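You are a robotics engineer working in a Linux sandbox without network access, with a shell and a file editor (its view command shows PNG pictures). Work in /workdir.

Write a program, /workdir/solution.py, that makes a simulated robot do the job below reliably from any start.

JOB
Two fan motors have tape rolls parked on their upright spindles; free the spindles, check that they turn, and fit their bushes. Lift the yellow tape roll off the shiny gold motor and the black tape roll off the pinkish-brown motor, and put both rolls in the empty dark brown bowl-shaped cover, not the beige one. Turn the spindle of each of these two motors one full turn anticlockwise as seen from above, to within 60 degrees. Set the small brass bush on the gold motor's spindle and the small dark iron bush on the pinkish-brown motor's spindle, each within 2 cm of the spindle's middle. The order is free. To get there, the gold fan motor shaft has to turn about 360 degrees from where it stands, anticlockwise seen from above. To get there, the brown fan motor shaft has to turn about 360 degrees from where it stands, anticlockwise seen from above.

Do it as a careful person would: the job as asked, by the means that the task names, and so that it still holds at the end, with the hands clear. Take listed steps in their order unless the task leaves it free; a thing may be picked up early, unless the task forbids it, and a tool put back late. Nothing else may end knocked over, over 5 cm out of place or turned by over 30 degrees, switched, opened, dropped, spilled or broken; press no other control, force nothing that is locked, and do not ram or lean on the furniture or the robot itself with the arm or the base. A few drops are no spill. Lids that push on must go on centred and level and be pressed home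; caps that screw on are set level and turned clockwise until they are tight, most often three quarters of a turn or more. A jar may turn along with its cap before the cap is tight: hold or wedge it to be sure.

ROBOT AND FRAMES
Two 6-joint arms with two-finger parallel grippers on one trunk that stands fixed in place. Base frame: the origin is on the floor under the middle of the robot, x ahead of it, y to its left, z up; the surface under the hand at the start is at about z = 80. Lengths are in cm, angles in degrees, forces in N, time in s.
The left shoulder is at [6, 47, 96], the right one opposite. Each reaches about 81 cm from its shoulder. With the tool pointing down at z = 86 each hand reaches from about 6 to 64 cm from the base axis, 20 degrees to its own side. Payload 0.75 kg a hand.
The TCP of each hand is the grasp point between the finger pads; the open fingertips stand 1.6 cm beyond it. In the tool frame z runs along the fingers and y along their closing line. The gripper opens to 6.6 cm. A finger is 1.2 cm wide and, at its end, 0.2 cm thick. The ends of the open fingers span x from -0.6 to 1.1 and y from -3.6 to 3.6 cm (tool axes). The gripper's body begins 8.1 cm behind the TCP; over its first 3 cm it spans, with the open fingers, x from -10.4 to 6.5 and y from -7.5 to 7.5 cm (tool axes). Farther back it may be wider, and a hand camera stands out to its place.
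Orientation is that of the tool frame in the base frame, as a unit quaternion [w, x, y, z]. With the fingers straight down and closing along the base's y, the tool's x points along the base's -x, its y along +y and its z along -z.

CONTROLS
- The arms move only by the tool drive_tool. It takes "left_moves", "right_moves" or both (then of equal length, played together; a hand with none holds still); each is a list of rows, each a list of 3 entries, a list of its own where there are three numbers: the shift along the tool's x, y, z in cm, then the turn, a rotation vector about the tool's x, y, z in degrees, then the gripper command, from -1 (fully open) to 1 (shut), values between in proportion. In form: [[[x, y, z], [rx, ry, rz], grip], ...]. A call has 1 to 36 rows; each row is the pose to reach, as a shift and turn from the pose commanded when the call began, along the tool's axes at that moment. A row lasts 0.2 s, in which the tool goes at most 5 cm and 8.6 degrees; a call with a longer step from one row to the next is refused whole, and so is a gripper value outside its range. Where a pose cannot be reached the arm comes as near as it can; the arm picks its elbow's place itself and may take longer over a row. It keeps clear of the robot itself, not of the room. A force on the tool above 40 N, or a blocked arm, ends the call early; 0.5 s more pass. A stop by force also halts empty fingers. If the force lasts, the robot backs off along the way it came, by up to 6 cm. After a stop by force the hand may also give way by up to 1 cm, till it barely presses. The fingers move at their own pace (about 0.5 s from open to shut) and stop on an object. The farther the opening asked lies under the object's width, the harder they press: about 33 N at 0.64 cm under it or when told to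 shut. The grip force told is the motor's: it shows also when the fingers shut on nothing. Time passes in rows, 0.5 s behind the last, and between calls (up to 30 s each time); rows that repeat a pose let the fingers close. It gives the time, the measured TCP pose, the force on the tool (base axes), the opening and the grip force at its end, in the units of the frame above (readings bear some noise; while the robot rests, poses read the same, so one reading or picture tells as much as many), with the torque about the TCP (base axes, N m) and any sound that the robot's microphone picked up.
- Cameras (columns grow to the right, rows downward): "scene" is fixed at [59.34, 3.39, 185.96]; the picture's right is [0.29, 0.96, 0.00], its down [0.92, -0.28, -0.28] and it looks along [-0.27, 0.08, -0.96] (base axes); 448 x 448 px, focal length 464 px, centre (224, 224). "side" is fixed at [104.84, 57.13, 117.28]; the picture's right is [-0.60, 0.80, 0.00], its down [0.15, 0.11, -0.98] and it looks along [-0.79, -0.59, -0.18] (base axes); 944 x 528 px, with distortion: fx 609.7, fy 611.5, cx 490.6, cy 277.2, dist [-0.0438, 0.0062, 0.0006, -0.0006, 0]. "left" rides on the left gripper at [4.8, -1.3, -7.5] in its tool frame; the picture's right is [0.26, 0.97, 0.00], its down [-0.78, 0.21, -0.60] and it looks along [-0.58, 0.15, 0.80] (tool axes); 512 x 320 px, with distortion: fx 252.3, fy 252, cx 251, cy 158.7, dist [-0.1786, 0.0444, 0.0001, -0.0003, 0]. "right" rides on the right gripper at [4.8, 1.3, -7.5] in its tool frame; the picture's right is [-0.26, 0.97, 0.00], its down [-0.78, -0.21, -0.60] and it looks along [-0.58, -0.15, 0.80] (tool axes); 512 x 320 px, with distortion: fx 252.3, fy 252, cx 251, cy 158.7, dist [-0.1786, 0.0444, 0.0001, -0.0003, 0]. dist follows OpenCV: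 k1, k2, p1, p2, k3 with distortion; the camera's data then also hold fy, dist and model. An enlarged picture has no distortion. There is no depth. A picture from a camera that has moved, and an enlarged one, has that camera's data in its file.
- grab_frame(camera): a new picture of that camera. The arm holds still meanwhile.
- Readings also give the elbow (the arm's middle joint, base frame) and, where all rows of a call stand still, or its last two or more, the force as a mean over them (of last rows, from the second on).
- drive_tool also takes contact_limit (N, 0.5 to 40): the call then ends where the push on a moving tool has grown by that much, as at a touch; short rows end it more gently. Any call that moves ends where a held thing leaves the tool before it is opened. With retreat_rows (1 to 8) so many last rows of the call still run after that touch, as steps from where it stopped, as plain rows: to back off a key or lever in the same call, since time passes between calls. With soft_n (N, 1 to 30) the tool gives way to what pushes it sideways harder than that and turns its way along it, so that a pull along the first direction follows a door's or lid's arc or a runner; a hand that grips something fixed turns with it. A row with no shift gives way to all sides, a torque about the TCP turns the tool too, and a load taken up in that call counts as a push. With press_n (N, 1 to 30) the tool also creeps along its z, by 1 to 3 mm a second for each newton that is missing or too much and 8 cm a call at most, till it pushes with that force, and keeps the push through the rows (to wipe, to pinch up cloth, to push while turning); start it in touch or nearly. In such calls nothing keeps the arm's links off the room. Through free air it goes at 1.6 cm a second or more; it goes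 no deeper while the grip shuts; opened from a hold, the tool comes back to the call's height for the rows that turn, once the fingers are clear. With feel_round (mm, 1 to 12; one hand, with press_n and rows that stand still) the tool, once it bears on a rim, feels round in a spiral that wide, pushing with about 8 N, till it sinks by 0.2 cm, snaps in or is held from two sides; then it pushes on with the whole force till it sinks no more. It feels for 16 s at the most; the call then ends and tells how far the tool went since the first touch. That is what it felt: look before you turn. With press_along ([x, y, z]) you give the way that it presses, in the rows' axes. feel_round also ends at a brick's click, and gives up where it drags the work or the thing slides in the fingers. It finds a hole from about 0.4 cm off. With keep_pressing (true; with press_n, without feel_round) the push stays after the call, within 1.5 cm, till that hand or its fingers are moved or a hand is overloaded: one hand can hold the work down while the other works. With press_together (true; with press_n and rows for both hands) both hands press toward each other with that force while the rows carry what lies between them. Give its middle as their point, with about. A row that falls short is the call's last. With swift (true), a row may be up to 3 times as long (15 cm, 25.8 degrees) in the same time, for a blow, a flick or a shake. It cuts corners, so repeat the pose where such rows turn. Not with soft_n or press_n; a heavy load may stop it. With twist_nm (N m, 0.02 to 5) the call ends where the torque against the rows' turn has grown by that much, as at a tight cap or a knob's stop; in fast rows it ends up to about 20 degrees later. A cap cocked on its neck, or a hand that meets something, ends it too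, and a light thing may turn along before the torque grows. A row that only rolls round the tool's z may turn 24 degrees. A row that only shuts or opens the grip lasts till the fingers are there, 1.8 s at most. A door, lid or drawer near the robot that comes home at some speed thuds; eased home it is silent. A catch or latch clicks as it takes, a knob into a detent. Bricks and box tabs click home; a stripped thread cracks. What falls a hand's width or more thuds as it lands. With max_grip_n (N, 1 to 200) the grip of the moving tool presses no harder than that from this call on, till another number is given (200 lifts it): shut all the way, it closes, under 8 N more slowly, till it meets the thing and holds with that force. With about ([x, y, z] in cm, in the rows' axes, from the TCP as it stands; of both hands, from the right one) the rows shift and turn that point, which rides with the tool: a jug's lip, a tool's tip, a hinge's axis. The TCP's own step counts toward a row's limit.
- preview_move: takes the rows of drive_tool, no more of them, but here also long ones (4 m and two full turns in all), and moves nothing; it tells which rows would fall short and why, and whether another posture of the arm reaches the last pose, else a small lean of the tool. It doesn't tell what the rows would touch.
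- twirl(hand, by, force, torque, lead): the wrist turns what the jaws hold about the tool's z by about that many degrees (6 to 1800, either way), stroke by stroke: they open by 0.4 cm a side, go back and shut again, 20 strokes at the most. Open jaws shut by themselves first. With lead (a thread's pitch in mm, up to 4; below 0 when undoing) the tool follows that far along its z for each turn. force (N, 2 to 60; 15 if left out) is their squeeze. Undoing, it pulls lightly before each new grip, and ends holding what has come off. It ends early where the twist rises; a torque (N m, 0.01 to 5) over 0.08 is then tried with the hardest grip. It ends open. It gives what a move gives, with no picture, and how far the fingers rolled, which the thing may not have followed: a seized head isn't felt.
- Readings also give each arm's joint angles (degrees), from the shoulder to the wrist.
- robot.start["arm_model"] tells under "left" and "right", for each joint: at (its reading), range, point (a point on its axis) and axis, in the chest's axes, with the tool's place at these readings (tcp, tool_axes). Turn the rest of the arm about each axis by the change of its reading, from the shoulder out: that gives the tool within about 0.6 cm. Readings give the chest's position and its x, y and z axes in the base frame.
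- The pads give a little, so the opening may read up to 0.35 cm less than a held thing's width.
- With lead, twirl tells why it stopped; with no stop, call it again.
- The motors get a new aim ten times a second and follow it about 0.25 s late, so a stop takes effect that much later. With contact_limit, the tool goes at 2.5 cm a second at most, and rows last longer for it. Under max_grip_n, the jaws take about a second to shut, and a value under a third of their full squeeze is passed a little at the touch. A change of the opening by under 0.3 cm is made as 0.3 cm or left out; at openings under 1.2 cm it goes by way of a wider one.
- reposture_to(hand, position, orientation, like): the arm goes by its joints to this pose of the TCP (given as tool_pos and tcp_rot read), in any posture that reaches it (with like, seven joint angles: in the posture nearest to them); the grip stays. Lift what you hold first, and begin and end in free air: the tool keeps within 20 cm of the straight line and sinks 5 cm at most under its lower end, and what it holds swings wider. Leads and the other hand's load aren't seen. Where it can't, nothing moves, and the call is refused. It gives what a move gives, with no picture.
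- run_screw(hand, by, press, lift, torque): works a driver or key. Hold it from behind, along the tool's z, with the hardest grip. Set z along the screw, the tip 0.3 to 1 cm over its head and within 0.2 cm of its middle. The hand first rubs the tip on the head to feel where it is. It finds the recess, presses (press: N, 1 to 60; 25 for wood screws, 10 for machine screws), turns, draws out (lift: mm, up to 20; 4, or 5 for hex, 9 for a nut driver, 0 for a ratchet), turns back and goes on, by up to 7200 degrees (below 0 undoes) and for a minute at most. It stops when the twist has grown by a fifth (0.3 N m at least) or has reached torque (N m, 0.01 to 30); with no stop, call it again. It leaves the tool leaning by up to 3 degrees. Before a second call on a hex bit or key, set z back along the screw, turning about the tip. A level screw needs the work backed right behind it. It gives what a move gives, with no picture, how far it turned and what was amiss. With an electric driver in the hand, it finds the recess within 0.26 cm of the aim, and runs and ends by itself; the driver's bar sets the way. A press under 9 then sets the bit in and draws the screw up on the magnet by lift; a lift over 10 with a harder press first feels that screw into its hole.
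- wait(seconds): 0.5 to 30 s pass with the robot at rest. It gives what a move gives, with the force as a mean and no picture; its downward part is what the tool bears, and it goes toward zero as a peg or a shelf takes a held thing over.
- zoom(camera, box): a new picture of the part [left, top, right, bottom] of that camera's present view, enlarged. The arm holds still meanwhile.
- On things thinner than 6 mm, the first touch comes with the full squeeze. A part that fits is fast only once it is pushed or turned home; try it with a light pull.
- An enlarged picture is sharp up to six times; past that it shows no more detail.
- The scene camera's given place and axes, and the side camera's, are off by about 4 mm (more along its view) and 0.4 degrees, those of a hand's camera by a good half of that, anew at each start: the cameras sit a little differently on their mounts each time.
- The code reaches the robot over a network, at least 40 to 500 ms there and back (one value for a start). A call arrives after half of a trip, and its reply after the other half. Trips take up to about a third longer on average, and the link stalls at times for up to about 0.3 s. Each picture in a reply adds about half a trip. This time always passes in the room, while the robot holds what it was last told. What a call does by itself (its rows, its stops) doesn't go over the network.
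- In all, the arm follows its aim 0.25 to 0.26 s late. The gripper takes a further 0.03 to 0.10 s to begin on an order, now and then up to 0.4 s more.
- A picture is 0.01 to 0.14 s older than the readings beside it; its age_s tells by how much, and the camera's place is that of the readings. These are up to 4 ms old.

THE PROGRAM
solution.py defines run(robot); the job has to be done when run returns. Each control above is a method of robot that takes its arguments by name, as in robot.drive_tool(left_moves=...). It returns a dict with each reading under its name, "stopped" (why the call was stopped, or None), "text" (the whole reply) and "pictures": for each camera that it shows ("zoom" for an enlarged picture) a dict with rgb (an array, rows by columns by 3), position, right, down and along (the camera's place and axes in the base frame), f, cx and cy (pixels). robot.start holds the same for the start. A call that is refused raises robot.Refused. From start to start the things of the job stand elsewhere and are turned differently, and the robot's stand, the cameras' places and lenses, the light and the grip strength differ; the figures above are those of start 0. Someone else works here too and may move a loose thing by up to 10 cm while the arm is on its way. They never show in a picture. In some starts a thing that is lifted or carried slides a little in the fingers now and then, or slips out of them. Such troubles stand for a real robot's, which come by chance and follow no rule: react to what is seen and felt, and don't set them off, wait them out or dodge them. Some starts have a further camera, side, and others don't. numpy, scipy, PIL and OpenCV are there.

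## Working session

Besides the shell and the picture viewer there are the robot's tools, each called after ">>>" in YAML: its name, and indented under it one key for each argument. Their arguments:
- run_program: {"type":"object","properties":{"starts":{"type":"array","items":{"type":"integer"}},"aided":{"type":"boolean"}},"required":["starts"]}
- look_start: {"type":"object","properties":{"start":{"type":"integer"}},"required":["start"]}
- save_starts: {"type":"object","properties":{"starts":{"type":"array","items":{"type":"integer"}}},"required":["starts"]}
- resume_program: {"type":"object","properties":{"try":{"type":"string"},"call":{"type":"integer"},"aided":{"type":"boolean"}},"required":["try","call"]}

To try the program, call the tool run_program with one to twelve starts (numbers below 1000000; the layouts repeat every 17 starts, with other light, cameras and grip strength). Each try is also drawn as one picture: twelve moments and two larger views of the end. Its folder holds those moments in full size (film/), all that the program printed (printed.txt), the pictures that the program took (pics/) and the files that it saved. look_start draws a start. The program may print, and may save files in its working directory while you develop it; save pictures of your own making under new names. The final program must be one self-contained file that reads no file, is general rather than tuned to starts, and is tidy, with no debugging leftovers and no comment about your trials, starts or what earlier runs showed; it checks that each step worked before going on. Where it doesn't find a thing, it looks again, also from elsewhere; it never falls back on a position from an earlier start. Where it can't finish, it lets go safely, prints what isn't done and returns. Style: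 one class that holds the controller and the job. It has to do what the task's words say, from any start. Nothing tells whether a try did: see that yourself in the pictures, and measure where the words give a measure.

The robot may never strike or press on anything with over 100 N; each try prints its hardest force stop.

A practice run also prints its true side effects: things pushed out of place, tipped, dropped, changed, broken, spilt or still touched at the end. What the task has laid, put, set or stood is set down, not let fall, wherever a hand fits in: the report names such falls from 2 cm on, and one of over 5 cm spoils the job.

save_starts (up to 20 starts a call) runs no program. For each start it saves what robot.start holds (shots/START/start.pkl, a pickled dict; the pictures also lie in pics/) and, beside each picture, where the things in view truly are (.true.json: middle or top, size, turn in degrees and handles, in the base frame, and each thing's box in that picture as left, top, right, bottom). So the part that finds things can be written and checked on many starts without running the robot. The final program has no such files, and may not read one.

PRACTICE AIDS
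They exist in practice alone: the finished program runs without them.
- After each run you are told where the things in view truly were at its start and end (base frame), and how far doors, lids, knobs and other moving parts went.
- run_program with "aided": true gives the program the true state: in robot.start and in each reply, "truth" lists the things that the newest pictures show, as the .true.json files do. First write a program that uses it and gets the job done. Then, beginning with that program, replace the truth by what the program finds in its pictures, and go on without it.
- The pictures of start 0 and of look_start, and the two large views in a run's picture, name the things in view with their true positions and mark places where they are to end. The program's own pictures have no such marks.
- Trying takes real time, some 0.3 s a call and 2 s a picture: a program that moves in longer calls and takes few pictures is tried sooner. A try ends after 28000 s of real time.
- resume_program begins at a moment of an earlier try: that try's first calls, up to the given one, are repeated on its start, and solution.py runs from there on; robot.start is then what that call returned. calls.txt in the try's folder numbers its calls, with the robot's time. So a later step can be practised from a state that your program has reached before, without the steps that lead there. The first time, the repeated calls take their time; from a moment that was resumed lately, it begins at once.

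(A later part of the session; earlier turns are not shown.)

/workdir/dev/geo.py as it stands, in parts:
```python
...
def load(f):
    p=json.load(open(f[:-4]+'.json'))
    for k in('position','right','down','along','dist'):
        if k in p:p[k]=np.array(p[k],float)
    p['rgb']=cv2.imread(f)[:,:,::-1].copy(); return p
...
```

```bash
cd /workdir && cat runs/005_start0/notes.txt && ls runs/005_start0 runs/005_start0/pics
```

```text
[4 7s] survey gold motor [52.95, 30.08, 86.4] 0.77 [218.4499969482422, 181.80999755859375, 141.5500030517578] 99.00
[6 7s] survey brown motor [48.08, -12.27, 88.4] 0.71 [139.08999633789062, 105.61000061035156, 99.62000274658203] 99.00
[8 7s] survey cover [36.72, 8.68, 80.0] 0.77 [147.39999389648438, 116.56999969482422, 109.9800033569336] 99.00
[10 7s] survey brass bush [25.13, 13.25, 80.0] 0.67 [217.35000610351562, 188.94000244140625, 141.0] 99.00
[12 7s] survey iron bush [32.98, -10.38, 80.0] 0.64 [100.62000274658203, 88.22000122070312, 76.81999969482422] 99.00
[15 15s] calibrate right [-0.16, -0.2, 0.09] 0.85
[16 15s] spot brown motor [47.89, -12.33, 88.42] [0.73, -0.85] 0.84 0.94 [113.95999908447266, 94.69000244140625, 90.2699966430664] 73.00
[16 15s] spot black roll [48.02, -12.24, 88.19] [0.81, -0.7] 0.76 1.00 [57.97999954223633, 59.66999816894531, 62.459999084472656] 73.00
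[21 21s] spot black roll [47.95, -12.11, 88.38] [1.91, -1.51] 0.81 1.00 [58.470001220703125, 60.63999938964844, 63.310001373291016] 73.00
[35 36s] gripped black roll 5.82
[38 39s] spot black roll [48.06, -12.03, 91.53] [3.24, -2.61] 0.68 0.79 [70.38999938964844, 72.66999816894531, 75.12999725341797] 95.00
[38 39s] in hand [0.55, 0.04, 2.08] [-30.55, -1.7]
[42 44s] spot black roll [37.73, 10.95, 86.77] [1.06, 3.0] 0.63 0.78 [66.5, 60.95000076293945, 66.26000213623047] 60.00
[42 44s] in hand [0.44, 0.02, 2.38] [-33.4, -0.05]
[42 44s] spot cover [36.68, 8.86, 79.81] [1.8, -1.32] 0.73 0.32 [119.54000091552734, 106.44000244140625, 89.66000366210938] 60.00
[63 71s] calibrate right [-0.13, -0.22, -0.02] 0.72
[64 71s] spot brown motor [47.84, -12.34, 88.52] [0.83, -0.78] 0.74 0.94 [130.86000061035156, 107.95999908447266, 102.04000091552734] 78.00
[68 76s] spot brown motor [47.81, -12.11, 88.53] [1.8, 0.09] 0.73 0.66 [154.17999267578125, 132.30999755859375, 127.79000091552734] 78.00
[78 88s] spindle 1.47 [5.8, 4.3, -1.4]
[79 92s] turned 91.50 None 1.47 [-21.3, -17.1, -12.5] [0.04, -0.32, 0.18]
[88 105s] spindle 1.47 [-5.4, -3.6, 2.5]
[89 109s] turned 183.56 None 1.44 [-19.6, -13.5, -0.3] [-0.09, 0.17, -0.01]
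[93 117s] spindle 1.44 [4.0, 2.5, 5.5]
[94 121s] turned 275.86 None 1.44 [-19.0, -14.1, -0.1] [-0.18, 0.18, 0.06]
[98 128s] spindle 1.44 [0.5, -0.3, 5.4]
[99 133s] turned 361.94 None 1.44 [-19.0, -14.5, 0.4] [-0.1, 0.12, 0.05]
[103 138s] spot brown motor [47.64, -12.11, 88.47] [2.3, 0.03] 0.72 0.65 [141.6999969482422, 120.30999755859375, 116.0199966430664] 78.00
[106 141s] spot iron bush [33.05, -10.32, 79.74] [2.15, 0.05] 0.66 1.00 [66.2699966430664, 62.68000030517578, 53.880001068115234] 68.00
[111 146s] spot iron bush [33.16, -10.33, 80.09] [1.62, -0.16] 0.81 1.00 [51.90999984741211, 48.029998779296875, 41.58000183105469] 68.00
[120 157s] gripped iron bush 2.46
[122 158s] spot iron bush [32.99, -10.53, 82.31] [2.1, 0.51] 0.86 0.75 [48.880001068115234, 45.0, 39.04999923706055] 68.00
[122 158s] in hand [0.15, -0.02, 1.97] [-11.47, 0.32]
[127 164s] spot iron bush [49.79, -10.36, 91.61] [5.75, 2.61] 0.78 0.68 [65.66000366210938, 62.939998626708984, 55.65999984741211] 68.00
[127 164s] in hand [-0.04, 0.0, 2.03] [-15.61, 0.25]
[127 164s] spot brown motor [47.57, -12.01, 88.62] [1.64, -0.59] 0.69 0.67 [142.97000122070312, 122.33999633789062, 118.19000244140625] 68.00
[130 167s] spot iron bush [49.4, -10.56, 91.96] [1.62, -0.64] 0.77 0.68 [59.33000183105469, 57.619998931884766, 50.529998779296875] 68.00
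[130 167s] in hand [-0.03, 0.01, 2.02] [-15.69, -0.07]
[130 167s] spot brown motor [47.58, -12.04, 88.47] [2.49, -0.98] 0.67 0.70 [132.72000122070312, 113.77999877929688, 109.05999755859375] 68.00
[140 178s] over [47.35, -12.33, 90.76]
[141 188s] STOP stopped in row 5 (right hand): it sank and bears again, or is held from two sides; the commanded pose is now the measured one
[141 188s] felt [47.33, -12.69, 90.02] time: 188.0
left_tool_pos: [24.97, 54.14, 112.42]
left_tcp_rot: [0.0, -0.174, 0.985, -0.008]
left_contact_force: [-0.4, 0.4, 0.9]
left_mean force: [0.06, -0.15, 0.07]
left_wrist_torque: [0.03, 0.03, 0.03]
left_gripper_width: 6.6
left_grasp_force: 0.1
left_joint angles: [-21.5, -28.0, 0.0, 104.2, 0.9, 104.0, -1.2]
left_elbow: [-2.21, 43.81, 125.29]
right_tool_pos: [47.25, -12.85, 91.69]
right_tcp_rot: [0.124, -0.34, 0.93, 0.067]
right_contact_force: [-1.1, -0.6, 0.6]
right_mean force: [2.58, 2.88, 12.23]
right_wrist_torque: [0.1, 0.01, 0.03]
right_gripper_width: 2.31
right_grasp_force: 32.9
right_joint angles: [38.6, 28.1, 0.0, 78.9, 3.3, 57.1, -3.0]
right_elbow: [21.12, -34.91, 119.7]
right joints allow a turn about the tool's z of: [170.0, -170.0]
the right tool went since the first touch: [-0.12, -0.44, -0.7]
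chest position: [0.01, 0.01, 95.99]
chest axes: [[1.0, 0.0, 0.0001], [0.0, 1.0, 0.0], [-0.0001, 0.0, 1.0]]
stopped in row 5 (right hand): it sank and bears again, or is held from two sides; the commanded pose is now the measured one
[151 201s] calibrate left [0.21, 0.02, 0.02] 0.80
[152 201s] spot gold motor [53.46, 30.12, 86.33] [0.79, 2.94] 0.58 0.91 [231.32000732421875, 202.41000366210938, 168.0800018310547] 74.00
[152 201s] spot yellow roll [53.55, 30.11, 86.33] [0.74, 2.91] 0.62 1.00 [182.25, 168.00999450683594, 90.80000305175781] 74.00
[155 205s] spot yellow roll [53.4, 29.86, 86.44] [1.19, 3.25] 0.67 1.00 [167.5, 153.77999877929688, 70.87999725341797] 74.00
[166 218s] gripped yellow roll 3.57
[169 221s] spot yellow roll [53.42, 30.07, 90.41] [0.79, 3.89] 0.49 0.76 [178.47999572753906, 164.9199981689453, 76.9000015258789] 97.00
[169 221s] in hand [0.24, -0.02, 1.93] [0.7, 0.45]
[172 227s] spot yellow roll [35.22, 5.53, 87.14] [-0.42, 2.43] 0.60 0.78 [161.3300018310547, 148.8800048828125, 60.650001525878906] 68.00
[172 227s] in hand [0.3, -0.01, 2.27] [-0.27, 0.28]
[172 227s] spot cover [35.63, 8.53, 80.09] [1.36, 3.76] 0.54 0.40 [112.45999908447266, 86.05000305175781, 76.5199966430664] 68.00
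[191 254s] calibrate left [0.2, 0.02, 0.04] 0.77
[192 254s] spot gold motor [53.42, 30.09, 86.3] [0.92, 2.87] 0.54 0.93 [235.2100067138672, 210.2899932861328, 176.19000244140625] 77.00
[196 258s] spot gold motor [53.43, 29.81, 86.33] [1.06, 3.23] 0.71 0.55 [220.97000122070312, 184.3800048828125, 148.75] 77.00
[206 271s] spindle 1.44 [0.3, -1.2, -2.6]
[207 275s] turned 92.20 None 1.44 [12.8, -3.2, -0.3] [0.15, 0.45, -0.02]
[216 288s] spindle 1.44 [-16.6, 6.3, -0.5]
[217 292s] turned 183.67 None 1.44 [-1.4, 2.7, 4.2] [0.21, 0.25, 0.01]
[226 304s] spindle 1.44 [3.9, -1.6, -1.7]
[227 309s] turned 275.35 None 1.44 [11.3, -2.1, -0.5] [0.14, 0.2, -0.01]
[236 321s] spindle 1.44 [2.3, -2.0, 2.0]
[237 325s] turned 361.66 None 1.44 [-5.9, 2.5, -0.4] [0.1, 0.13, -0.01]
[240 329s] spot gold motor [53.4, 29.75, 86.32] [1.03, 3.17] 0.70 0.57 [237.3000030517578, 200.05999755859375, 154.72000122070312] 77.00
[244 335s] spot brass bush [24.75, 12.95, 79.96] [1.29, 2.65] 0.59 1.00 [167.52000427246094, 144.91000366210938, 104.02999877929688] 78.00
[249 340s] spot brass bush [25.1, 13.24, 80.21] [2.36, 1.92] 0.72 1.00 [149.89999389648438, 129.11000061035156, 91.12999725341797] 78.00
[252 342s] spot brass bush [25.09, 13.17, 80.23] [2.42, 1.83] 0.73 1.00 [129.5800018310547, 111.0, 77.80999755859375] 78.00
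[267 358s] gripped brass bush 2.31
[269 360s] spot brass bush [24.95, 13.57, 82.4] [3.21, 0.4] 0.76 0.74 [145.7899932861328, 126.0, 90.27999877929688] 78.00
[269 360s] in hand [0.33, 0.01, 1.84] [-0.37, -0.18]
[275 368s] spot brass bush [55.82, 29.02, 90.09] [1.34, 3.42] 0.66 0.76 [141.91000366210938, 119.0999984741211, 81.47000122070312] 78.00
[275 368s] in hand [0.32, 0.01, 2.23] [-0.32, 0.28]
[275 368s] spot gold motor [53.27, 29.56, 86.31] [0.95, 3.22] 0.64 0.63 [240.02000427246094, 201.22999572753906, 156.38999938964844] 78.00
[281 373s] spot brass bush [55.56, 28.86, 90.61] [0.98, 3.29] 0.66 0.76 [141.83999633789062, 120.95999908447266, 83.0] 78.00
[281 373s] in hand [0.33, 0.01, 2.23] [-0.39, 0.32]
[281 373s] spot gold motor [53.27, 29.58, 86.32] [1.06, 3.3] 0.68 0.65 [231.49000549316406, 199.49000549316406, 154.97999572753906] 78.00
[290 384s] over [53.4, 29.77, 90.04]
[291 396s] STOP stopped in row 5 (left hand): it sank and bears again, or is held from two sides; the commanded pose is now the measured one
[291 396s] felt [53.84, 29.8, 89.35] time: 396.4
left_tool_pos: [54.1, 29.8, 91.01]
left_tcp_rot: [0.011, 0.177, 0.984, -0.029]
left_contact_force: [-1.9, 0.2, 1.2]
left_mean force: [0.58, -0.34, 12.32]
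left_wrist_torque: [0.01, -0.07, 0.02]
left_gripper_width: 2.31
left_grasp_force: 32.9
left_joint angles: [18.5, 32.9, 0.0, 70.6, 3.2, 74.9, -2.8]
left_elbow: [26.21, 40.31, 117.91]
right_tool_pos: [27.27, -39.44, 113.36]
right_tcp_rot: [0.02, -0.171, 0.985, 0.012]
right_contact_force: [0.1, 0.9, -0.1]
right_mean force: [0.04, -0.05, 0.05]
right_wrist_torque: [0.02, 0.03, 0.02]
right_gripper_width: 4.2
right_grasp_force: 0.0
right_joint angles: [18.6, -25.0, 0.0, 100.3, 1.1, 102.3, -0.8]
right_elbow: [-0.89, -49.3, 125.71]
left joints allow a turn about the tool's z of: [170.0, -170.0]
the left tool went since the first touch: [0.27, 0.03, -0.55]
chest position: [0.0, 0.0, 95.99]
chest axes: [[1.0, 0.0, 0.0002], [0.0, 1.0, 0.0001], [-0.0002, -0.0001, 1.0]]
stopped in row 5 (left hand): it sank and bears again, or is held from two sides; the commanded pose is now the measured one
runs/005_start0:
calls.txt
film
film.png
log.pkl
notes.txt
pics
printed.txt
solution.py

runs/005_start0/pics:
000_left.json
000_left.png
000_right.json
000_right.png
000_scene.json
000_scene.png
000_side.json
000_side.png
004_scene.json
004_scene.png
005_zoom.json
005_zoom.png
006_scene.json
006_scene.png
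007_zoom.json
007_zoom.png
008_scene.json
008_scene.png
009_zoom.json
009_zoom.png
010_scene.json
010_scene.png
011_zoom.json
011_zoom.png
012_scene.json
012_scene.png
013_zoom.json
013_zoom.png
016_right.json
016_right.png
017_right.json
017_right.png
024_zoom.json
024_zoom.png
044_right.json
044_right.png
049_right.json
049_right.png
075_right.json
075_right.png
076_right.json
076_right.png
080_zoom.json
080_zoom.png
124_zoom.json
124_zoom.png
128_right.json
128_right.png
133_zoom.json
133_zoom.png
146_zoom.json
146_zoom.png
151_zoom.json
151_zoom.png
154_zoom.json
154_zoom.png
169_zoom.json
169_zoom.png
173_zoom.json
173_zoom.png
179_left.json
179_left.png
180_left.json
180_left.png
183_zoom.json
183_zoom.png
199_left.json
199_left.png
202_left.json
202_left.png
223_left.json
223_left.png
224_left.json
224_left.png
228_zoom.json
228_zoom.png
277_zoom.json
277_zoom.png
281_left.json
281_left.png
286_zoom.json
286_zoom.png
290_zoom.json
290_zoom.png
307_zoom.json
307_zoom.png
314_zoom.json
314_zoom.png
320_zoom.json
320_zoom.png
332_zoom.json
332_zoom.png
336_zoom.json
336_zoom.png
```

```bash
cd /workdir && cat mz.py && python3 mz.py pics/m1.png 3 600 runs/005_start0/pics/{146,154,169,173,290,320,332,336}_zoom.png && cat runs/005_start0/calls.txt | sed -n 150,175p
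```

```text
import sys,glob,cv2,numpy as np
out=sys.argv[1]; cols=int(sys.argv[2]); W=int(sys.argv[3]); fs=sys.argv[4:]
ims=[]
for f in fs:
    im=cv2.imread(f); h,w=im.shape[:2]
    im=cv2.resize(im,(W,int(round(h*W/w))),interpolation=cv2.INTER_AREA if W<w else cv2.INTER_CUBIC)
    cv2.putText(im,'/'.join(f.split('/')[1::2])[-34:],(3,14),0,0.45,(0,255,0),1)
    ims.append(im)
H=max(i.shape[0] for i in ims)
ims=[np.pad(i,((0,H-i.shape[0]),(0,0),(0,0))) for i in ims]
while len(ims)%cols: ims.append(np.zeros_like(ims[0]))
cv2.imwrite(out,np.vstack([np.hstack(ims[i:i+cols]) for i in range(0,len(ims),cols)]))
150 201.4 s drive_tool
151 201.6 s grab_frame
152 202.0 s grab_frame
153 203.3 s drive_tool
154 204.8 s drive_tool
155 205.1 s zoom
156 206.3 s drive_tool
157 207.3 s drive_tool
158 208.2 s drive_tool
159 209.1 s drive_tool
160 210.1 s drive_tool
161 211.2 s drive_tool
162 212.1 s drive_tool
163 213.7 s drive_tool
164 214.8 s drive_tool
165 215.9 s drive_tool
166 217.6 s drive_tool
167 219.7 s drive_tool
168 221.2 s drive_tool
169 221.4 s grab_frame
170 226.2 s drive_tool
171 227.3 s drive_tool
172 227.5 s grab_frame
173 228.7 s drive_tool
174 229.6 s drive_tool
175 230.6 s drive_tool
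```

View /workdir/pics/m1.png

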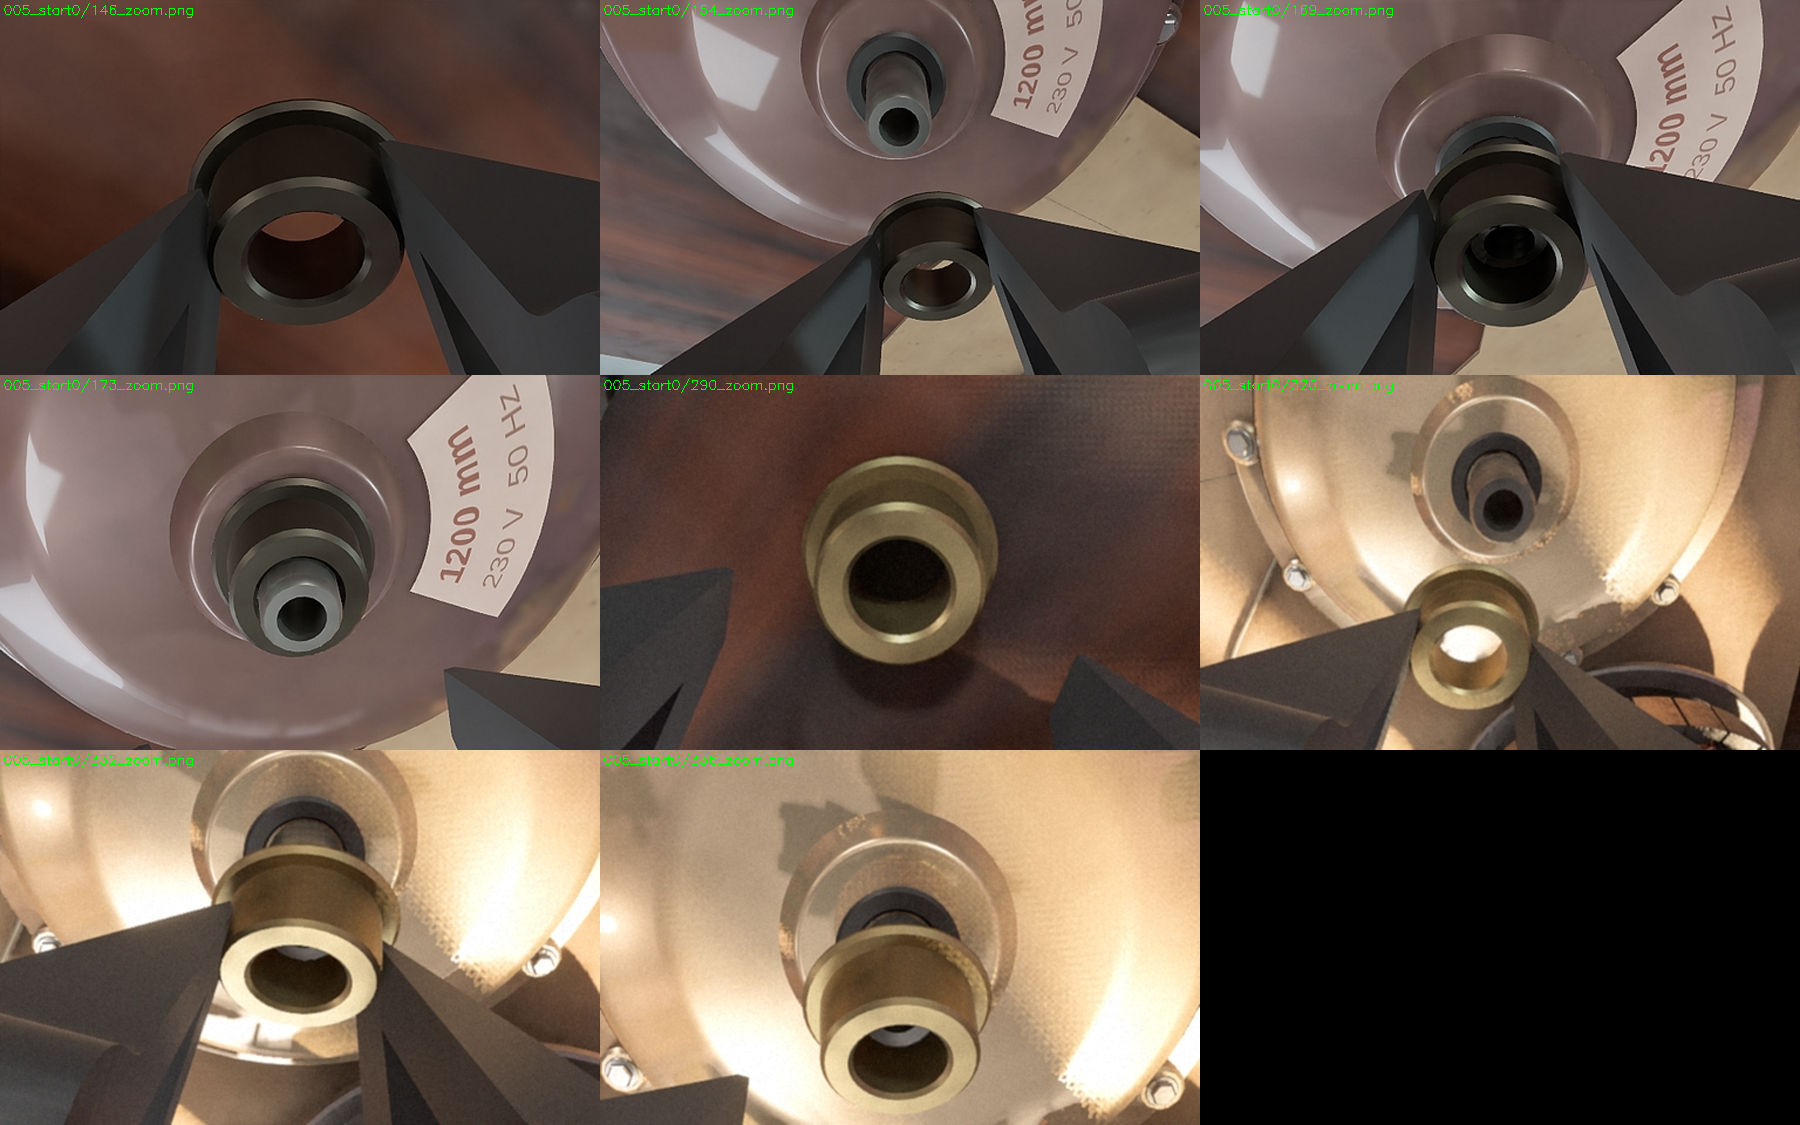

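```bash
cd /workdir && cat > /tmp/a.py <<'E'
import pickle,numpy as np,sys
from scipy.spatial.transform import Rotation as R
np.set_printoptions(precision=2,suppress=True,linewidth=200)
L=pickle.load(open('runs/005_start0/log.pkl','rb'))
TIP=np.array([.3,0,1.65])
for e in L:
    if e['kind']=='move' and (125<=e['n']<=145 or 275<=e['n']<=296):
        h='right' if 'right_moves' in e['args'] else 'left'
        s=e['st'];w,x,y,z=s[h+'_tcp_rot'];r=R.from_quat([x,y,z,w]).as_matrix()
        t=e['T'].get('brass bush' if h=='left' else 'iron bush')
        print(e['n'],len(e['args'][h+'_moves']),np.array(e['args'][h+'_moves'][-1][0]),np.array(s[h+'_tool_pos'])+r@TIP,r[:,2],s[h+'_contact_force'],s[h+'_gripper_width'],t and {k:v for k,v in t.items() if k not in('name','box')})
    if e['kind']=='pic' and (125<=e['n']<=145 or 275<=e['n']<=296):
        print('pic',e['n'],[{k:v for k,v in t.items() if k not in('box','size')} for n,t in e['T'].items() if 'bush' in n or 'shaft' in n])
E
python3 /tmp/a.py
```

```text
125 1 [ 0.24 -0.23  1.63] [ 44.53 -14.78  92.33] [ 0.11  0.13 -0.98] [-15.1, -11.6, -4.6] 2.46 None
126 3 [-6.24 -0.02  1.45] [ 49.52 -10.7   91.87] [ 0.11  0.13 -0.99] [-19.1, -14.1, -5.4] 2.31 None
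pic 127 [{'name': 'gold fan motor shaft', 'centre': [53.5, 30.2, 87.9], 'handles': [[53.5, 30.2, 88.5]], 'moves': 'turns', 'axis': [0.0, 0.0, 1.0], 'pivot': [53.5, 30.2, 85.8], 'now': 0.0, 'shut_open': [0.0, 360.0]}, {'name': 'brown fan motor shaft', 'centre': [47.8, -12.0, 89.5], 'handles': [[47.8, -12.0, 89.6]], 'moves': 'turns', 'axis': [0.0, 0.0, 1.0], 'pivot': [47.8, -12.0, 87.8], 'now': 370.0, 'shut_open': [0.0, 360.0]}, {'name': 'brass shaft bush', 'centre': [25.5, 13.5, 80.7], 'yaw': 94.0, 'tilt': 0, 'foot_top_z': [80.0, 81.4]}, {'name': 'iron shaft bush', 'centre': [49.9, -10.2, 92.2], 'yaw': 70.0, 'tilt': 6, 'foot_top_z': [91.3, 93.1]}, {'name': 'slate fan motor shaft', 'centre': [51.8, 50.5, 92.0], 'handles': [[51.8, 50.5, 93.7]], 'moves': 'turns', 'axis': [0.0, 0.0, 1.0], 'pivot': [51.8, 50.5, 86.0], 'now': 0.0, 'shut_open': [0.0, 360.0]}]
128 1 [ 0.42  0.16 -0.28] [ 49.45 -10.86  90.27] [ 0.15  0.16 -0.97] [20.1, 15.7, 0.8] 2.31 None
129 1 [-0.19  0.29 -1.82] [ 49.18 -10.84  92.21] [ 0.18  0.18 -0.97] [20.8, 15.2, 2.0] 2.31 None
pic 130 [{'name': 'gold fan motor shaft', 'centre': [53.5, 30.2, 87.9], 'handles': [[53.5, 30.2, 88.5]], 'moves': 'turns', 'axis': [0.0, 0.0, 1.0], 'pivot': [53.5, 30.2, 85.8], 'now': 0.0, 'shut_open': [0.0, 360.0]}, {'name': 'brown fan motor shaft', 'centre': [47.8, -12.0, 89.5], 'handles': [[47.8, -12.0, 89.6]], 'moves': 'turns', 'axis': [0.0, 0.0, 1.0], 'pivot': [47.8, -12.0, 87.8], 'now': 370.0, 'shut_open': [0.0, 360.0]}, {'name': 'brass shaft bush', 'centre': [25.5, 13.5, 80.7], 'yaw': 94.0, 'tilt': 0, 'foot_top_z': [80.0, 81.4]}, {'name': 'iron shaft bush', 'centre': [49.5, -10.3, 92.6], 'yaw': 69.0, 'tilt': 1, 'foot_top_z': [91.8, 93.3]}, {'name': 'slate fan motor shaft', 'centre': [51.8, 50.5, 92.0], 'handles': [[51.8, 50.5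, 93.7]], 'moves': 'turns', 'axis': [0.0, 0.0, 1.0], 'pivot': [51.8, 50.5, 86.0], 'now': 0.0, 'shut_open': [0.0, 360.0]}]
131 4 [ 2.49 -0.08  0.23] [ 47.26 -12.17  91.43] [ 0.18  0.2  -0.96] [16.6, 14.4, 0.6] 2.31 None
132 1 [ 0.03 -0.24  0.07] [ 47.25 -12.41  91.42] [ 0.17  0.19 -0.97] [-1.3, 0.7, -7.0] 2.31 None
133 1 [-0.11 -0.05  0.11] [ 47.33 -12.43  91.46] [ 0.17  0.19 -0.97] [-6.2, -4.0, -7.9] 2.31 None
134 2 [0.06 0.01 0.57] [ 47.42 -12.46  91.58] [ 0.17  0.2  -0.97] [-8.6, -6.2, -2.9] 2.31 None
135 3 [0.15 0.08 0.68] [ 47.65 -12.38  91.66] [ 0.18  0.2  -0.96] [-8.5, -7.6, 0.1] 2.31 None
136 3 [0.38 0.17 0.7 ] [ 47.48 -12.24  91.33] [ 0.18  0.2  -0.96] [3.4, 4.0, 6.7] 2.31 None
137 2 [ 0.26 -0.04  0.38] [ 47.37 -12.3   90.81] [ 0.17  0.19 -0.97] [3.2, 2.0, 5.4] 2.31 None
138 1 [ 0.02 -0.03 -0.09] [ 47.35 -12.32  90.77] [ 0.17  0.19 -0.97] [2.8, 1.7, 4.8] 2.31 None
139 1 [-0.02 -0.04 -0.12] [ 47.35 -12.33  90.76] [ 0.17  0.19 -0.97] [7.5, 7.0, 6.7] 2.31 None
140 1 [-0.02 -0.03 -0.13] [ 47.35 -12.33  90.76] [ 0.17  0.19 -0.97] [-0.9, 0.1, 1.4] 2.31 None
141 5 [0 0 0] [ 47.33 -12.69  90.02] [ 0.19  0.21 -0.96] [-1.1, -0.6, 0.6] 2.31 None
pic 142 [{'name': 'gold fan motor shaft', 'centre': [53.5, 30.2, 87.9], 'handles': [[53.5, 30.2, 88.5]], 'moves': 'turns', 'axis': [0.0, 0.0, 1.0], 'pivot': [53.5, 30.2, 85.8], 'now': 0.0, 'shut_open': [0.0, 360.0]}, {'name': 'brown fan motor shaft', 'centre': [47.8, -12.0, 89.5], 'handles': [[47.8, -12.0, 89.6]], 'moves': 'turns', 'axis': [0.0, 0.0, 1.0], 'pivot': [47.8, -12.0, 87.8], 'now': 365.1, 'shut_open': [0.0, 360.0]}, {'name': 'brass shaft bush', 'centre': [25.5, 13.5, 80.7], 'yaw': 94.0, 'tilt': 0, 'foot_top_z': [80.0, 81.4]}, {'name': 'iron shaft bush', 'centre': [47.7, -12.1, 90.6], 'yaw': 68.0, 'tilt': 15, 'foot_top_z':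 [89.4, 91.8]}, {'name': 'slate fan motor shaft', 'centre': [51.8, 50.5, 92.0], 'handles': [[51.8, 50.5, 93.7]], 'moves': 'turns', 'axis': [0.0, 0.0, 1.0], 'pivot': [51.8, 50.5, 86.0], 'now': 0.0, 'shut_open': [0.0, 360.0]}]
143 1 [0 0 0] [ 47.4  -12.62  90.04] [ 0.19  0.21 -0.96] [8.6, 7.4, 4.0] 4.2 None
144 4 [-1.21 -0.   -3.81] [ 47.18 -12.75  92.45] [ 0.16  0.2  -0.97] [-1.7, -1.3, -9.1] 4.2 None
145 2 [-0.68 -0.14 -1.47] [ 47.62 -12.68  93.95] [ 0.18  0.21 -0.96] [-2.3, -0.7, -8.7] 4.2 None
pic 275 [{'name': 'gold fan motor shaft', 'centre': [53.5, 30.1, 87.9], 'handles': [[53.5, 30.1, 88.5]], 'moves': 'turns', 'axis': [0.0, 0.0, 1.0], 'pivot': [53.5, 30.1, 85.8], 'now': 364.0, 'shut_open': [0.0, 360.0]}, {'name': 'brown fan motor shaft', 'centre': [47.8, -12.0, 89.5], 'handles': [[47.8, -12.0, 89.6]], 'moves': 'turns', 'axis': [0.0, 0.0, 1.0], 'pivot': [47.8, -12.0, 87.8], 'now': 364.9, 'shut_open': [0.0, 360.0]}, {'name': 'brass shaft bush', 'centre': [55.9, 29.2, 90.7], 'yaw': 134.0, 'tilt': 0, 'foot_top_z': [90.0, 91.4]}, {'name': 'iron shaft bush', 'centre': [47.8, -12.0, 89.1], 'yaw': 68.0, 'tilt': 0, 'foot_top_z': [88.4, 89.8]}, {'name': 'slate fan motor shaft', 'centre': [51.8, 50.5, 92.0], 'handles': [[51.8, 50.5, 93.7]], 'moves': 'turns', 'axis': [0.0, 0.0, 1.0], 'pivot': [51.8, 50.5, 86.0], 'now': 0.0, 'shut_open': [0.0, 360.0]}]
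276 1 [ 0.18 -0.15 -0.4 ] [55.73 29.04 90.51] [-0.02 -0.06 -1.  ] [13.0, -4.3, 3.4] 2.31 None
277 1 [ 0.09 -0.13 -0.57] [55.55 28.97 90.25] [-0.02 -0.05 -1.  ] [21.7, -7.2, 0.6] 2.31 None
278 1 [-0.03  0.01 -0.83] [55.55 28.95 90.62] [-0.01 -0.05 -1.  ] [18.4, -4.8, -1.9] 2.31 None
279 1 [-0.04  0.04 -0.46] [55.41 28.89 90.71] [-0.02 -0.05 -1.  ] [1.1, -1.5, -8.6] 2.31 None
280 1 [-0.14  0.14 -0.38] [55.54 28.89 91.16] [-0.01 -0.05 -1.  ] [-0.4, -0.3, -7.5] 2.31 None
pic 281 [{'name': 'gold fan motor shaft', 'centre': [53.5, 30.1, 87.9], 'handles': [[53.5, 30.1, 88.5]], 'moves': 'turns', 'axis': [0.0, 0.0, 1.0], 'pivot': [53.5, 30.1, 85.8], 'now': 364.0, 'shut_open': [0.0, 360.0]}, {'name': 'brown fan motor shaft', 'centre': [47.8, -12.0, 89.5], 'handles': [[47.8, -12.0, 89.6]], 'moves': 'turns', 'axis': [0.0, 0.0, 1.0], 'pivot': [47.8, -12.0, 87.8], 'now': 364.9, 'shut_open': [0.0, 360.0]}, {'name': 'brass shaft bush', 'centre': [55.6, 29.0, 91.2], 'yaw': 133.0, 'tilt': 0, 'foot_top_z': [90.5, 91.9]}, {'name': 'iron shaft bush', 'centre': [47.8, -12.0, 89.1], 'yaw': 68.0, 'tilt': 0, 'foot_top_z': [88.4, 89.8]}, {'name': 'slate fan motor shaft', 'centre': [51.8, 50.5, 92.0], 'handles': [[51.8, 50.5, 93.7]], 'moves': 'turns', 'axis': [0.0, 0.0, 1.0], 'pivot': [51.8, 50.5, 86.0], 'now': 0.0, 'shut_open': [0.0, 360.0]}]
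282 4 [2.37 0.15 0.64] [53.6  29.79 90.92] [-0.   -0.06 -1.  ] [21.0, -8.8, 0.5] 2.31 None
283 1 [ 0.22 -0.04  0.43] [53.33 29.9  90.52] [-0.01 -0.06 -1.  ] [20.1, -7.3, -0.3] 2.31 None
284 2 [-0.06 -0.09  0.49] [53.45 29.88 90.34] [-0.   -0.06 -1.  ] [18.8, -6.0, 0.7] 2.31 None
285 1 [ 0.04 -0.12  0.31] [53.25 29.84 90.42] [-0.01 -0.05 -1.  ] [-8.6, 3.3, -5.2] 2.31 None
286 2 [-0.12  0.    0.38] [53.3  29.71 90.47] [-0.   -0.06 -1.  ] [-6.0, 0.8, -0.4] 2.31 None
287 2 [-0.03  0.1   0.43] [53.38 29.67 90.47] [ 0.   -0.06 -1.  ] [-15.2, 4.6, -0.1] 2.31 None
288 2 [0.05 0.12 0.43] [53.43 29.71 90.16] [-0.01 -0.06 -1.  ] [-17.1, 5.5, -2.6] 2.31 None
289 1 [0.09 0.04 0.12] [53.45 29.72 90.16] [-0.01 -0.06 -1.  ] [-10.4, 3.1, -0.2] 2.31 None
290 1 [0.1  0.03 0.12] [53.4  29.77 90.04] [-0.01 -0.05 -1.  ] [-0.6, -0.9, 2.7] 2.31 None
291 5 [0 0 0] [53.84 29.8  89.35] [ 0.01 -0.06 -1.  ] [-1.9, 0.2, 1.2] 2.31 None
pic 292 [{'name': 'gold fan motor shaft', 'centre': [53.5, 30.1, 87.9], 'handles': [[53.5, 30.1, 88.5]], 'moves': 'turns', 'axis': [0.0, 0.0, 1.0], 'pivot': [53.5, 30.1, 85.8], 'now': 365.4, 'shut_open': [0.0, 360.0]}, {'name': 'brown fan motor shaft', 'centre': [47.8, -12.0, 89.5], 'handles': [[47.8, -12.0, 89.6]], 'moves': 'turns', 'axis': [0.0, 0.0, 1.0], 'pivot': [47.8, -12.0, 87.8], 'now': 364.9, 'shut_open': [0.0, 360.0]}, {'name': 'brass shaft bush', 'centre': [53.7, 30.0, 89.7], 'yaw': 131.0, 'tilt': 19, 'foot_top_z': [88.3, 91.0]}, {'name': 'iron shaft bush', 'centre': [47.8, -12.0, 89.1], 'yaw': 68.0, 'tilt': 0, 'foot_top_z': [88.4, 89.8]}, {'name': 'slate fan motor shaft', 'centre': [51.8, 50.5, 92.0], 'handles': [[51.8, 50.5, 93.7]], 'moves': 'turns', 'axis': [0.0, 0.0, 1.0], 'pivot': [51.8, 50.5, 86.0], 'now': 0.0, 'shut_open': [0.0, 360.0]}]
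293 1 [0 0 0] [53.84 29.8  89.37] [ 0.01 -0.06 -1.  ] [-0.7, 0.3, -0.4] 4.2 None
294 4 [-0.12  0.03 -4.  ] [53.64 29.92 91.77] [-0.02 -0.05 -1.  ] [1.0, -1.0, -8.6] 4.2 None
295 2 [-0.17  0.11 -1.61] [53.88 30.05 93.43] [ 0.01 -0.06 -1.  ] [1.7, -0.8, -7.1] 4.2 None
pic 296 [{'name': 'gold fan motor shaft', 'centre': [53.5, 30.1, 87.9], 'handles': [[53.5, 30.1, 88.5]], 'moves': 'turns', 'axis': [0.0, 0.0, 1.0], 'pivot': [53.5, 30.1, 85.8], 'now': 365.5, 'shut_open': [0.0, 360.0]}, {'name': 'brown fan motor shaft', 'centre': [47.8, -12.0, 89.5], 'handles': [[47.8, -12.0, 89.6]], 'moves': 'turns', 'axis': [0.0, 0.0, 1.0], 'pivot': [47.8, -12.0, 87.8], 'now': 364.9, 'shut_open': [0.0, 360.0]}, {'name': 'brass shaft bush', 'centre': [53.8, 30.1, 89.7], 'yaw': 128.0, 'tilt': 23, 'foot_top_z': [88.1, 91.2]}, {'name': 'iron shaft bush', 'centre': [47.8, -12.0, 89.1], 'yaw': 68.0, 'tilt': 0, 'foot_top_z': [88.4, 89.8]}, {'name': 'slate fan motor shaft', 'centre': [51.8, 50.5, 92.0], 'handles': [[51.8, 50.5, 93.7]], 'moves': 'turns', 'axis': [0.0, 0.0, 1.0], 'pivot': [51.8, 50.5, 86.0], 'now': 0.0, 'shut_open': [0.0, 360.0]}]
```

```bash
cd /workdir && cat dev/calib.py && cat dev/g7.py | head -60 && python3 - <<'E'
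import pickle
s=pickle.load(open('shots/0/start.pkl','rb'))
import pprint
print(s['arm_model']['left']); print(s['arm_model']['right'])
E
```

```text
from vis import *
import copy
def calib(shape,views,iters=6,verbose=True,fixz=0,psd=.15):
    """views: list of (pic, centre, axis, slack, tilt)"""
    shape=copy.deepcopy(shape);R0=np.array(shape['rings'],float);R=R0.copy();n=len(R)*2
    poses=[]
    for p,c,a,sl,ti in views:
        f=fit(p,shape,np.array(c,float),np.array(a,float),sl,ti);poses.append([f['centre'],f['axis'],f['match']])
    for it in range(iters):
        H=np.eye(n)/psd**2;g=-(R-R0).ravel()/psd**2;H[2*fixz+1,2*fixz+1]+=1e8;parts=[];sup=np.zeros((len(R),2))
        ww=max(1.0,3-it*.6)
        for (p,c0,a0,sl,ti),(c,a,m) in zip(views,poses):
            pts,tan=outline(shape,c,a,p['position']);seen=outline.ids
            ids=np.concatenate([[i]*int(36+8*r) for i,(r,z) in enumerate(shape['rings'])]);ids=np.r_[ids,[-1]*(len(seen)-len(ids))][seen].astype(int)
            J,o,w=nearby_edges(p,pts,tan,c,8);k=nearby_edges.keep;ids=ids[k];pts=pts[k]
            like=w*np.exp(-.5*(o/ww)**2);tot=like.sum(1);tr=tot/(tot+.15)*.3;aim=(like*o).sum(1)/(tot+1e-9)
            rad=unit(pts-c-np.outer((pts-c)@a,a));A=np.zeros((len(J),n))
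            for i in range(len(R)):
                s=ids==i;A[s,2*i]=(J[s,:3]*rad[s]).sum(1);A[s,2*i+1]=J[s,:3]@a;sup[i]+=[like[s].max(1).sum() if s.any() else 0,s.sum()]
            P=np.diag(1/np.r_[[max(sl,.6)]*3,[np.radians(ti)]*3]**2);mu=np.r_[c0-c,np.cross(a,a0)]
            Hpp=J.T*tr@J+P;Hpa=J.T*tr@A;gp=J.T@(tr*aim)+P@mu;Hi=np.linalg.inv(Hpp)
            H+=A.T*tr@A-Hpa.T@Hi@Hpa;g+=A.T@(tr*aim)-Hpa.T@Hi@gp;parts.append((Hi,Hpa,gp,like.max(1).mean()))
        x=np.linalg.solve(H,g);R+=x.reshape(-1,2);shape['rings']=[tuple(r) for r in R]
        for q,(Hi,Hpa,gp,m) in zip(poses,parts):
            d=Hi@(gp-Hpa@x);q[0]=q[0]+d[:3];q[1]=Rotation.from_rotvec(d[3:]).apply(q[1]);q[2]=m
    sd=np.sqrt(np.diag(np.linalg.inv(H))).reshape(-1,2)
    if verbose:
        for r,s,u in zip(R,sd,sup): print('   r %.3f z %.3f  +-%.3f %.3f  support %.2f n %d'%(*r,*s,u[0]/max(u[1],1),u[1]))
        print('   match',np.round([q[2] for q in poses],2))
    return shape,poses
def draw(p,shape,c,a,W=480,im=None,crop=True):
    S=3;im=cv2.resize(p['rgb'][:,:,::-1],None,fx=S,fy=S,interpolation=cv2.INTER_CUBIC)
    uv=project(p,outline(shape,c,a,p['position'])[0])*S;uv=uv[np.isfinite(uv).all(1)]
    lo,hi=uv.min(0),uv.max(0);m=(lo+hi)/2;h=(hi-lo).max()*.62
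    M=np.array([[W/2/h,0,W/2-m[0]*W/2/h],[0,W/2/h,W/2-m[1]*W/2/h]]);im=cv2.warpAffine(im,M,(W,W),flags=cv2.INTER_AREA)
    for u in uv@M[:,:2].T+M[:,2]: cv2.circle(im,(int(u[0]),int(u[1])),1,(0,255,0),-1)
    return im
def sheet(ims,f,cols=4):
    ims=list(ims)
    while len(ims)%cols: ims.append(np.zeros_like(ims[0]))
    cv2.imwrite(f,np.vstack([np.hstack(ims[i:i+cols]) for i in range(0,len(ims),cols)]))
from geo import *
import glob
Z=np.array([0,0,1.])
L=[e for f in sorted(glob.glob('../runs/004_start*/log.pkl')) for e in pickle.load(open(f,'rb'))]
def fast(p,c,rs,zs,s=1.0):
    T=tensor(p,s,1.0);t=np.arange(120)*2*np.pi/120
    P=np.stack(np.broadcast_arrays(c[0]+rs[None,:,None]*np.cos(t),c[1]+rs[None,:,None]*np.sin(t),c[2]+zs[:,None,None]),-1)
    uv=project(p,P);tt=np.roll(uv,-1,2)-np.roll(uv,1,2);tt/=np.linalg.norm(tt,axis=-1,keepdims=True);nx,ny=tt[...,1],-tt[...,0]
    co=[uv[...,1]-.5,uv[...,0]-.5]
    return np.maximum(map_coordinates(T[0],co,order=1)*(nx*nx-ny*ny)+map_coordinates(T[1],co,order=1)*2*nx*ny,0).mean(-1)
Y=[(1.98,1.8),(1.2,1.8),(.44,2.98),(.68,2.98)]
K=[(2.83,1.8),(1.6,1.8),(.44,2.0),(.68,2.0)]
out=[]
for name,z0,za,circs,rs,zs in [('gold fan motor',86.4,86.4,Y,np.arange(.2,9,.03),np.arange(-4.5,3.5,.04)),('brown fan motor',88.4,88.4,K,np.arange(.2,9.9,.03),np.arange(-5.5,2.5,.04)),
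   ('scorched motor cover',80,80,[(5.6,4.3),(6.65,4.5)],np.arange(.2,7.2,.03),np.arange(-1,7,.04))]:
    M=0
    for e in L:
        if e['tag'].startswith(name+':z'):
            c=np.array(e['T'][name]['centre']);c[2]=z0
            cc,_=fitpos(e['pic'],c,Z,circs,'xy',1.8);M=M+fast(e['pic'],cc,rs,zs)/8
    print(name,[tuple(map(float,q)) for q in peaks(M,rs,zs,22)])
    im=cv2.applyColorMap(np.uint8(np.clip(M/M.max()*255,0,255))[::-1],cv2.COLORMAP_TURBO);im=cv2.resize(im,None,fx=2,fy=2.667)
    for r in range(1,10): cv2.putText(im,str(r),(int((r-.2)/.015),12),0,.4,(255,255,255))
    for z in range(-5,8): cv2.putText(im,str(z),(0,int((zs[-1]-z)/.015)),0,.4,(255,255,255))
    out.append(im[:530])
cv2.imwrite('../pics/a.png',np.hstack(out))
{'at': [49.97, 7.28, 0.0, 68.75, -0.05, 104.52, 49.93], 'range': [[-175.0, 175.0], [-104.0, 70.0], [0.0, 0.0], [2.0, 178.0], [-175.0, 175.0], [-105.0, 126.0], [-175.0, 175.0]], 'point': [[6.0, 47.0, -4.8], [6.0, 47.0, 0.0], [6.0, 47.0, 0.0], [12.25, 39.57, 29.0], [24.73, 24.7, 33.83], [30.97, 17.27, 36.24], [30.91, 17.36, 25.77]], 'axis': [[0.0, 0.0, -1.0], [0.7657, 0.6432, 0.0], [0.0, 0.0, 0.0], [0.7657, 0.6432, 0.0], [-0.6242, 0.7431, -0.2413], [0.7656, 0.6434, 0.0008], [0.0057, -0.008, 1.0]], 'slides': [False, False, False, False, False, False, False], 'tcp': [30.87, 17.43, 16.27], 'tool_axes': [[-1.0, -0.0004, 0.0049], [-0.0004, 1.0, 0.008], [-0.0049, 0.008, -1.0]]}
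{'at': [60.92, 25.07, 0.0, 42.54, 0.07, 113.22, 60.82], 'range': [[-175.0, 175.0], [-104.0, 70.0], [0.0, 0.0], [2.0, 178.0], [-175.0, 175.0], [-105.0, 126.0], [-175.0, 175.0]], 'point': [[6.0, -47.0, -4.81], [6.0, -47.0, 0.0], [6.0, -47.0, 0.0], [14.8, -31.18, 24.65], [23.79, -15.01, 32.27], [28.28, -6.93, 36.07], [28.2, -7.06, 25.6]], 'axis': [[0.0, 0.0, 1.0], [-0.874, 0.486, 0.0], [0.0, 0.0, 0.0], [-0.874, 0.486, 0.0], [0.4494, 0.8081, 0.3808], [-0.8742, 0.4856, 0.0011], [-0.0081, -0.0122, -0.9999]], 'slides': [False, False, False, False, False, False, False], 'tcp': [28.13, -7.18, 16.1], 'tool_axes': [[-1.0, -0.0014, 0.0073], [-0.0015, 0.9999, -0.0122], [-0.0073, -0.0122, -0.9999]]}
```

```bash
cd /workdir && python3 mz.py pics/m1.png 2 900 runs/005_start0/pics/{080,124,228,277}_zoom.png
```

```text
(no output)
```

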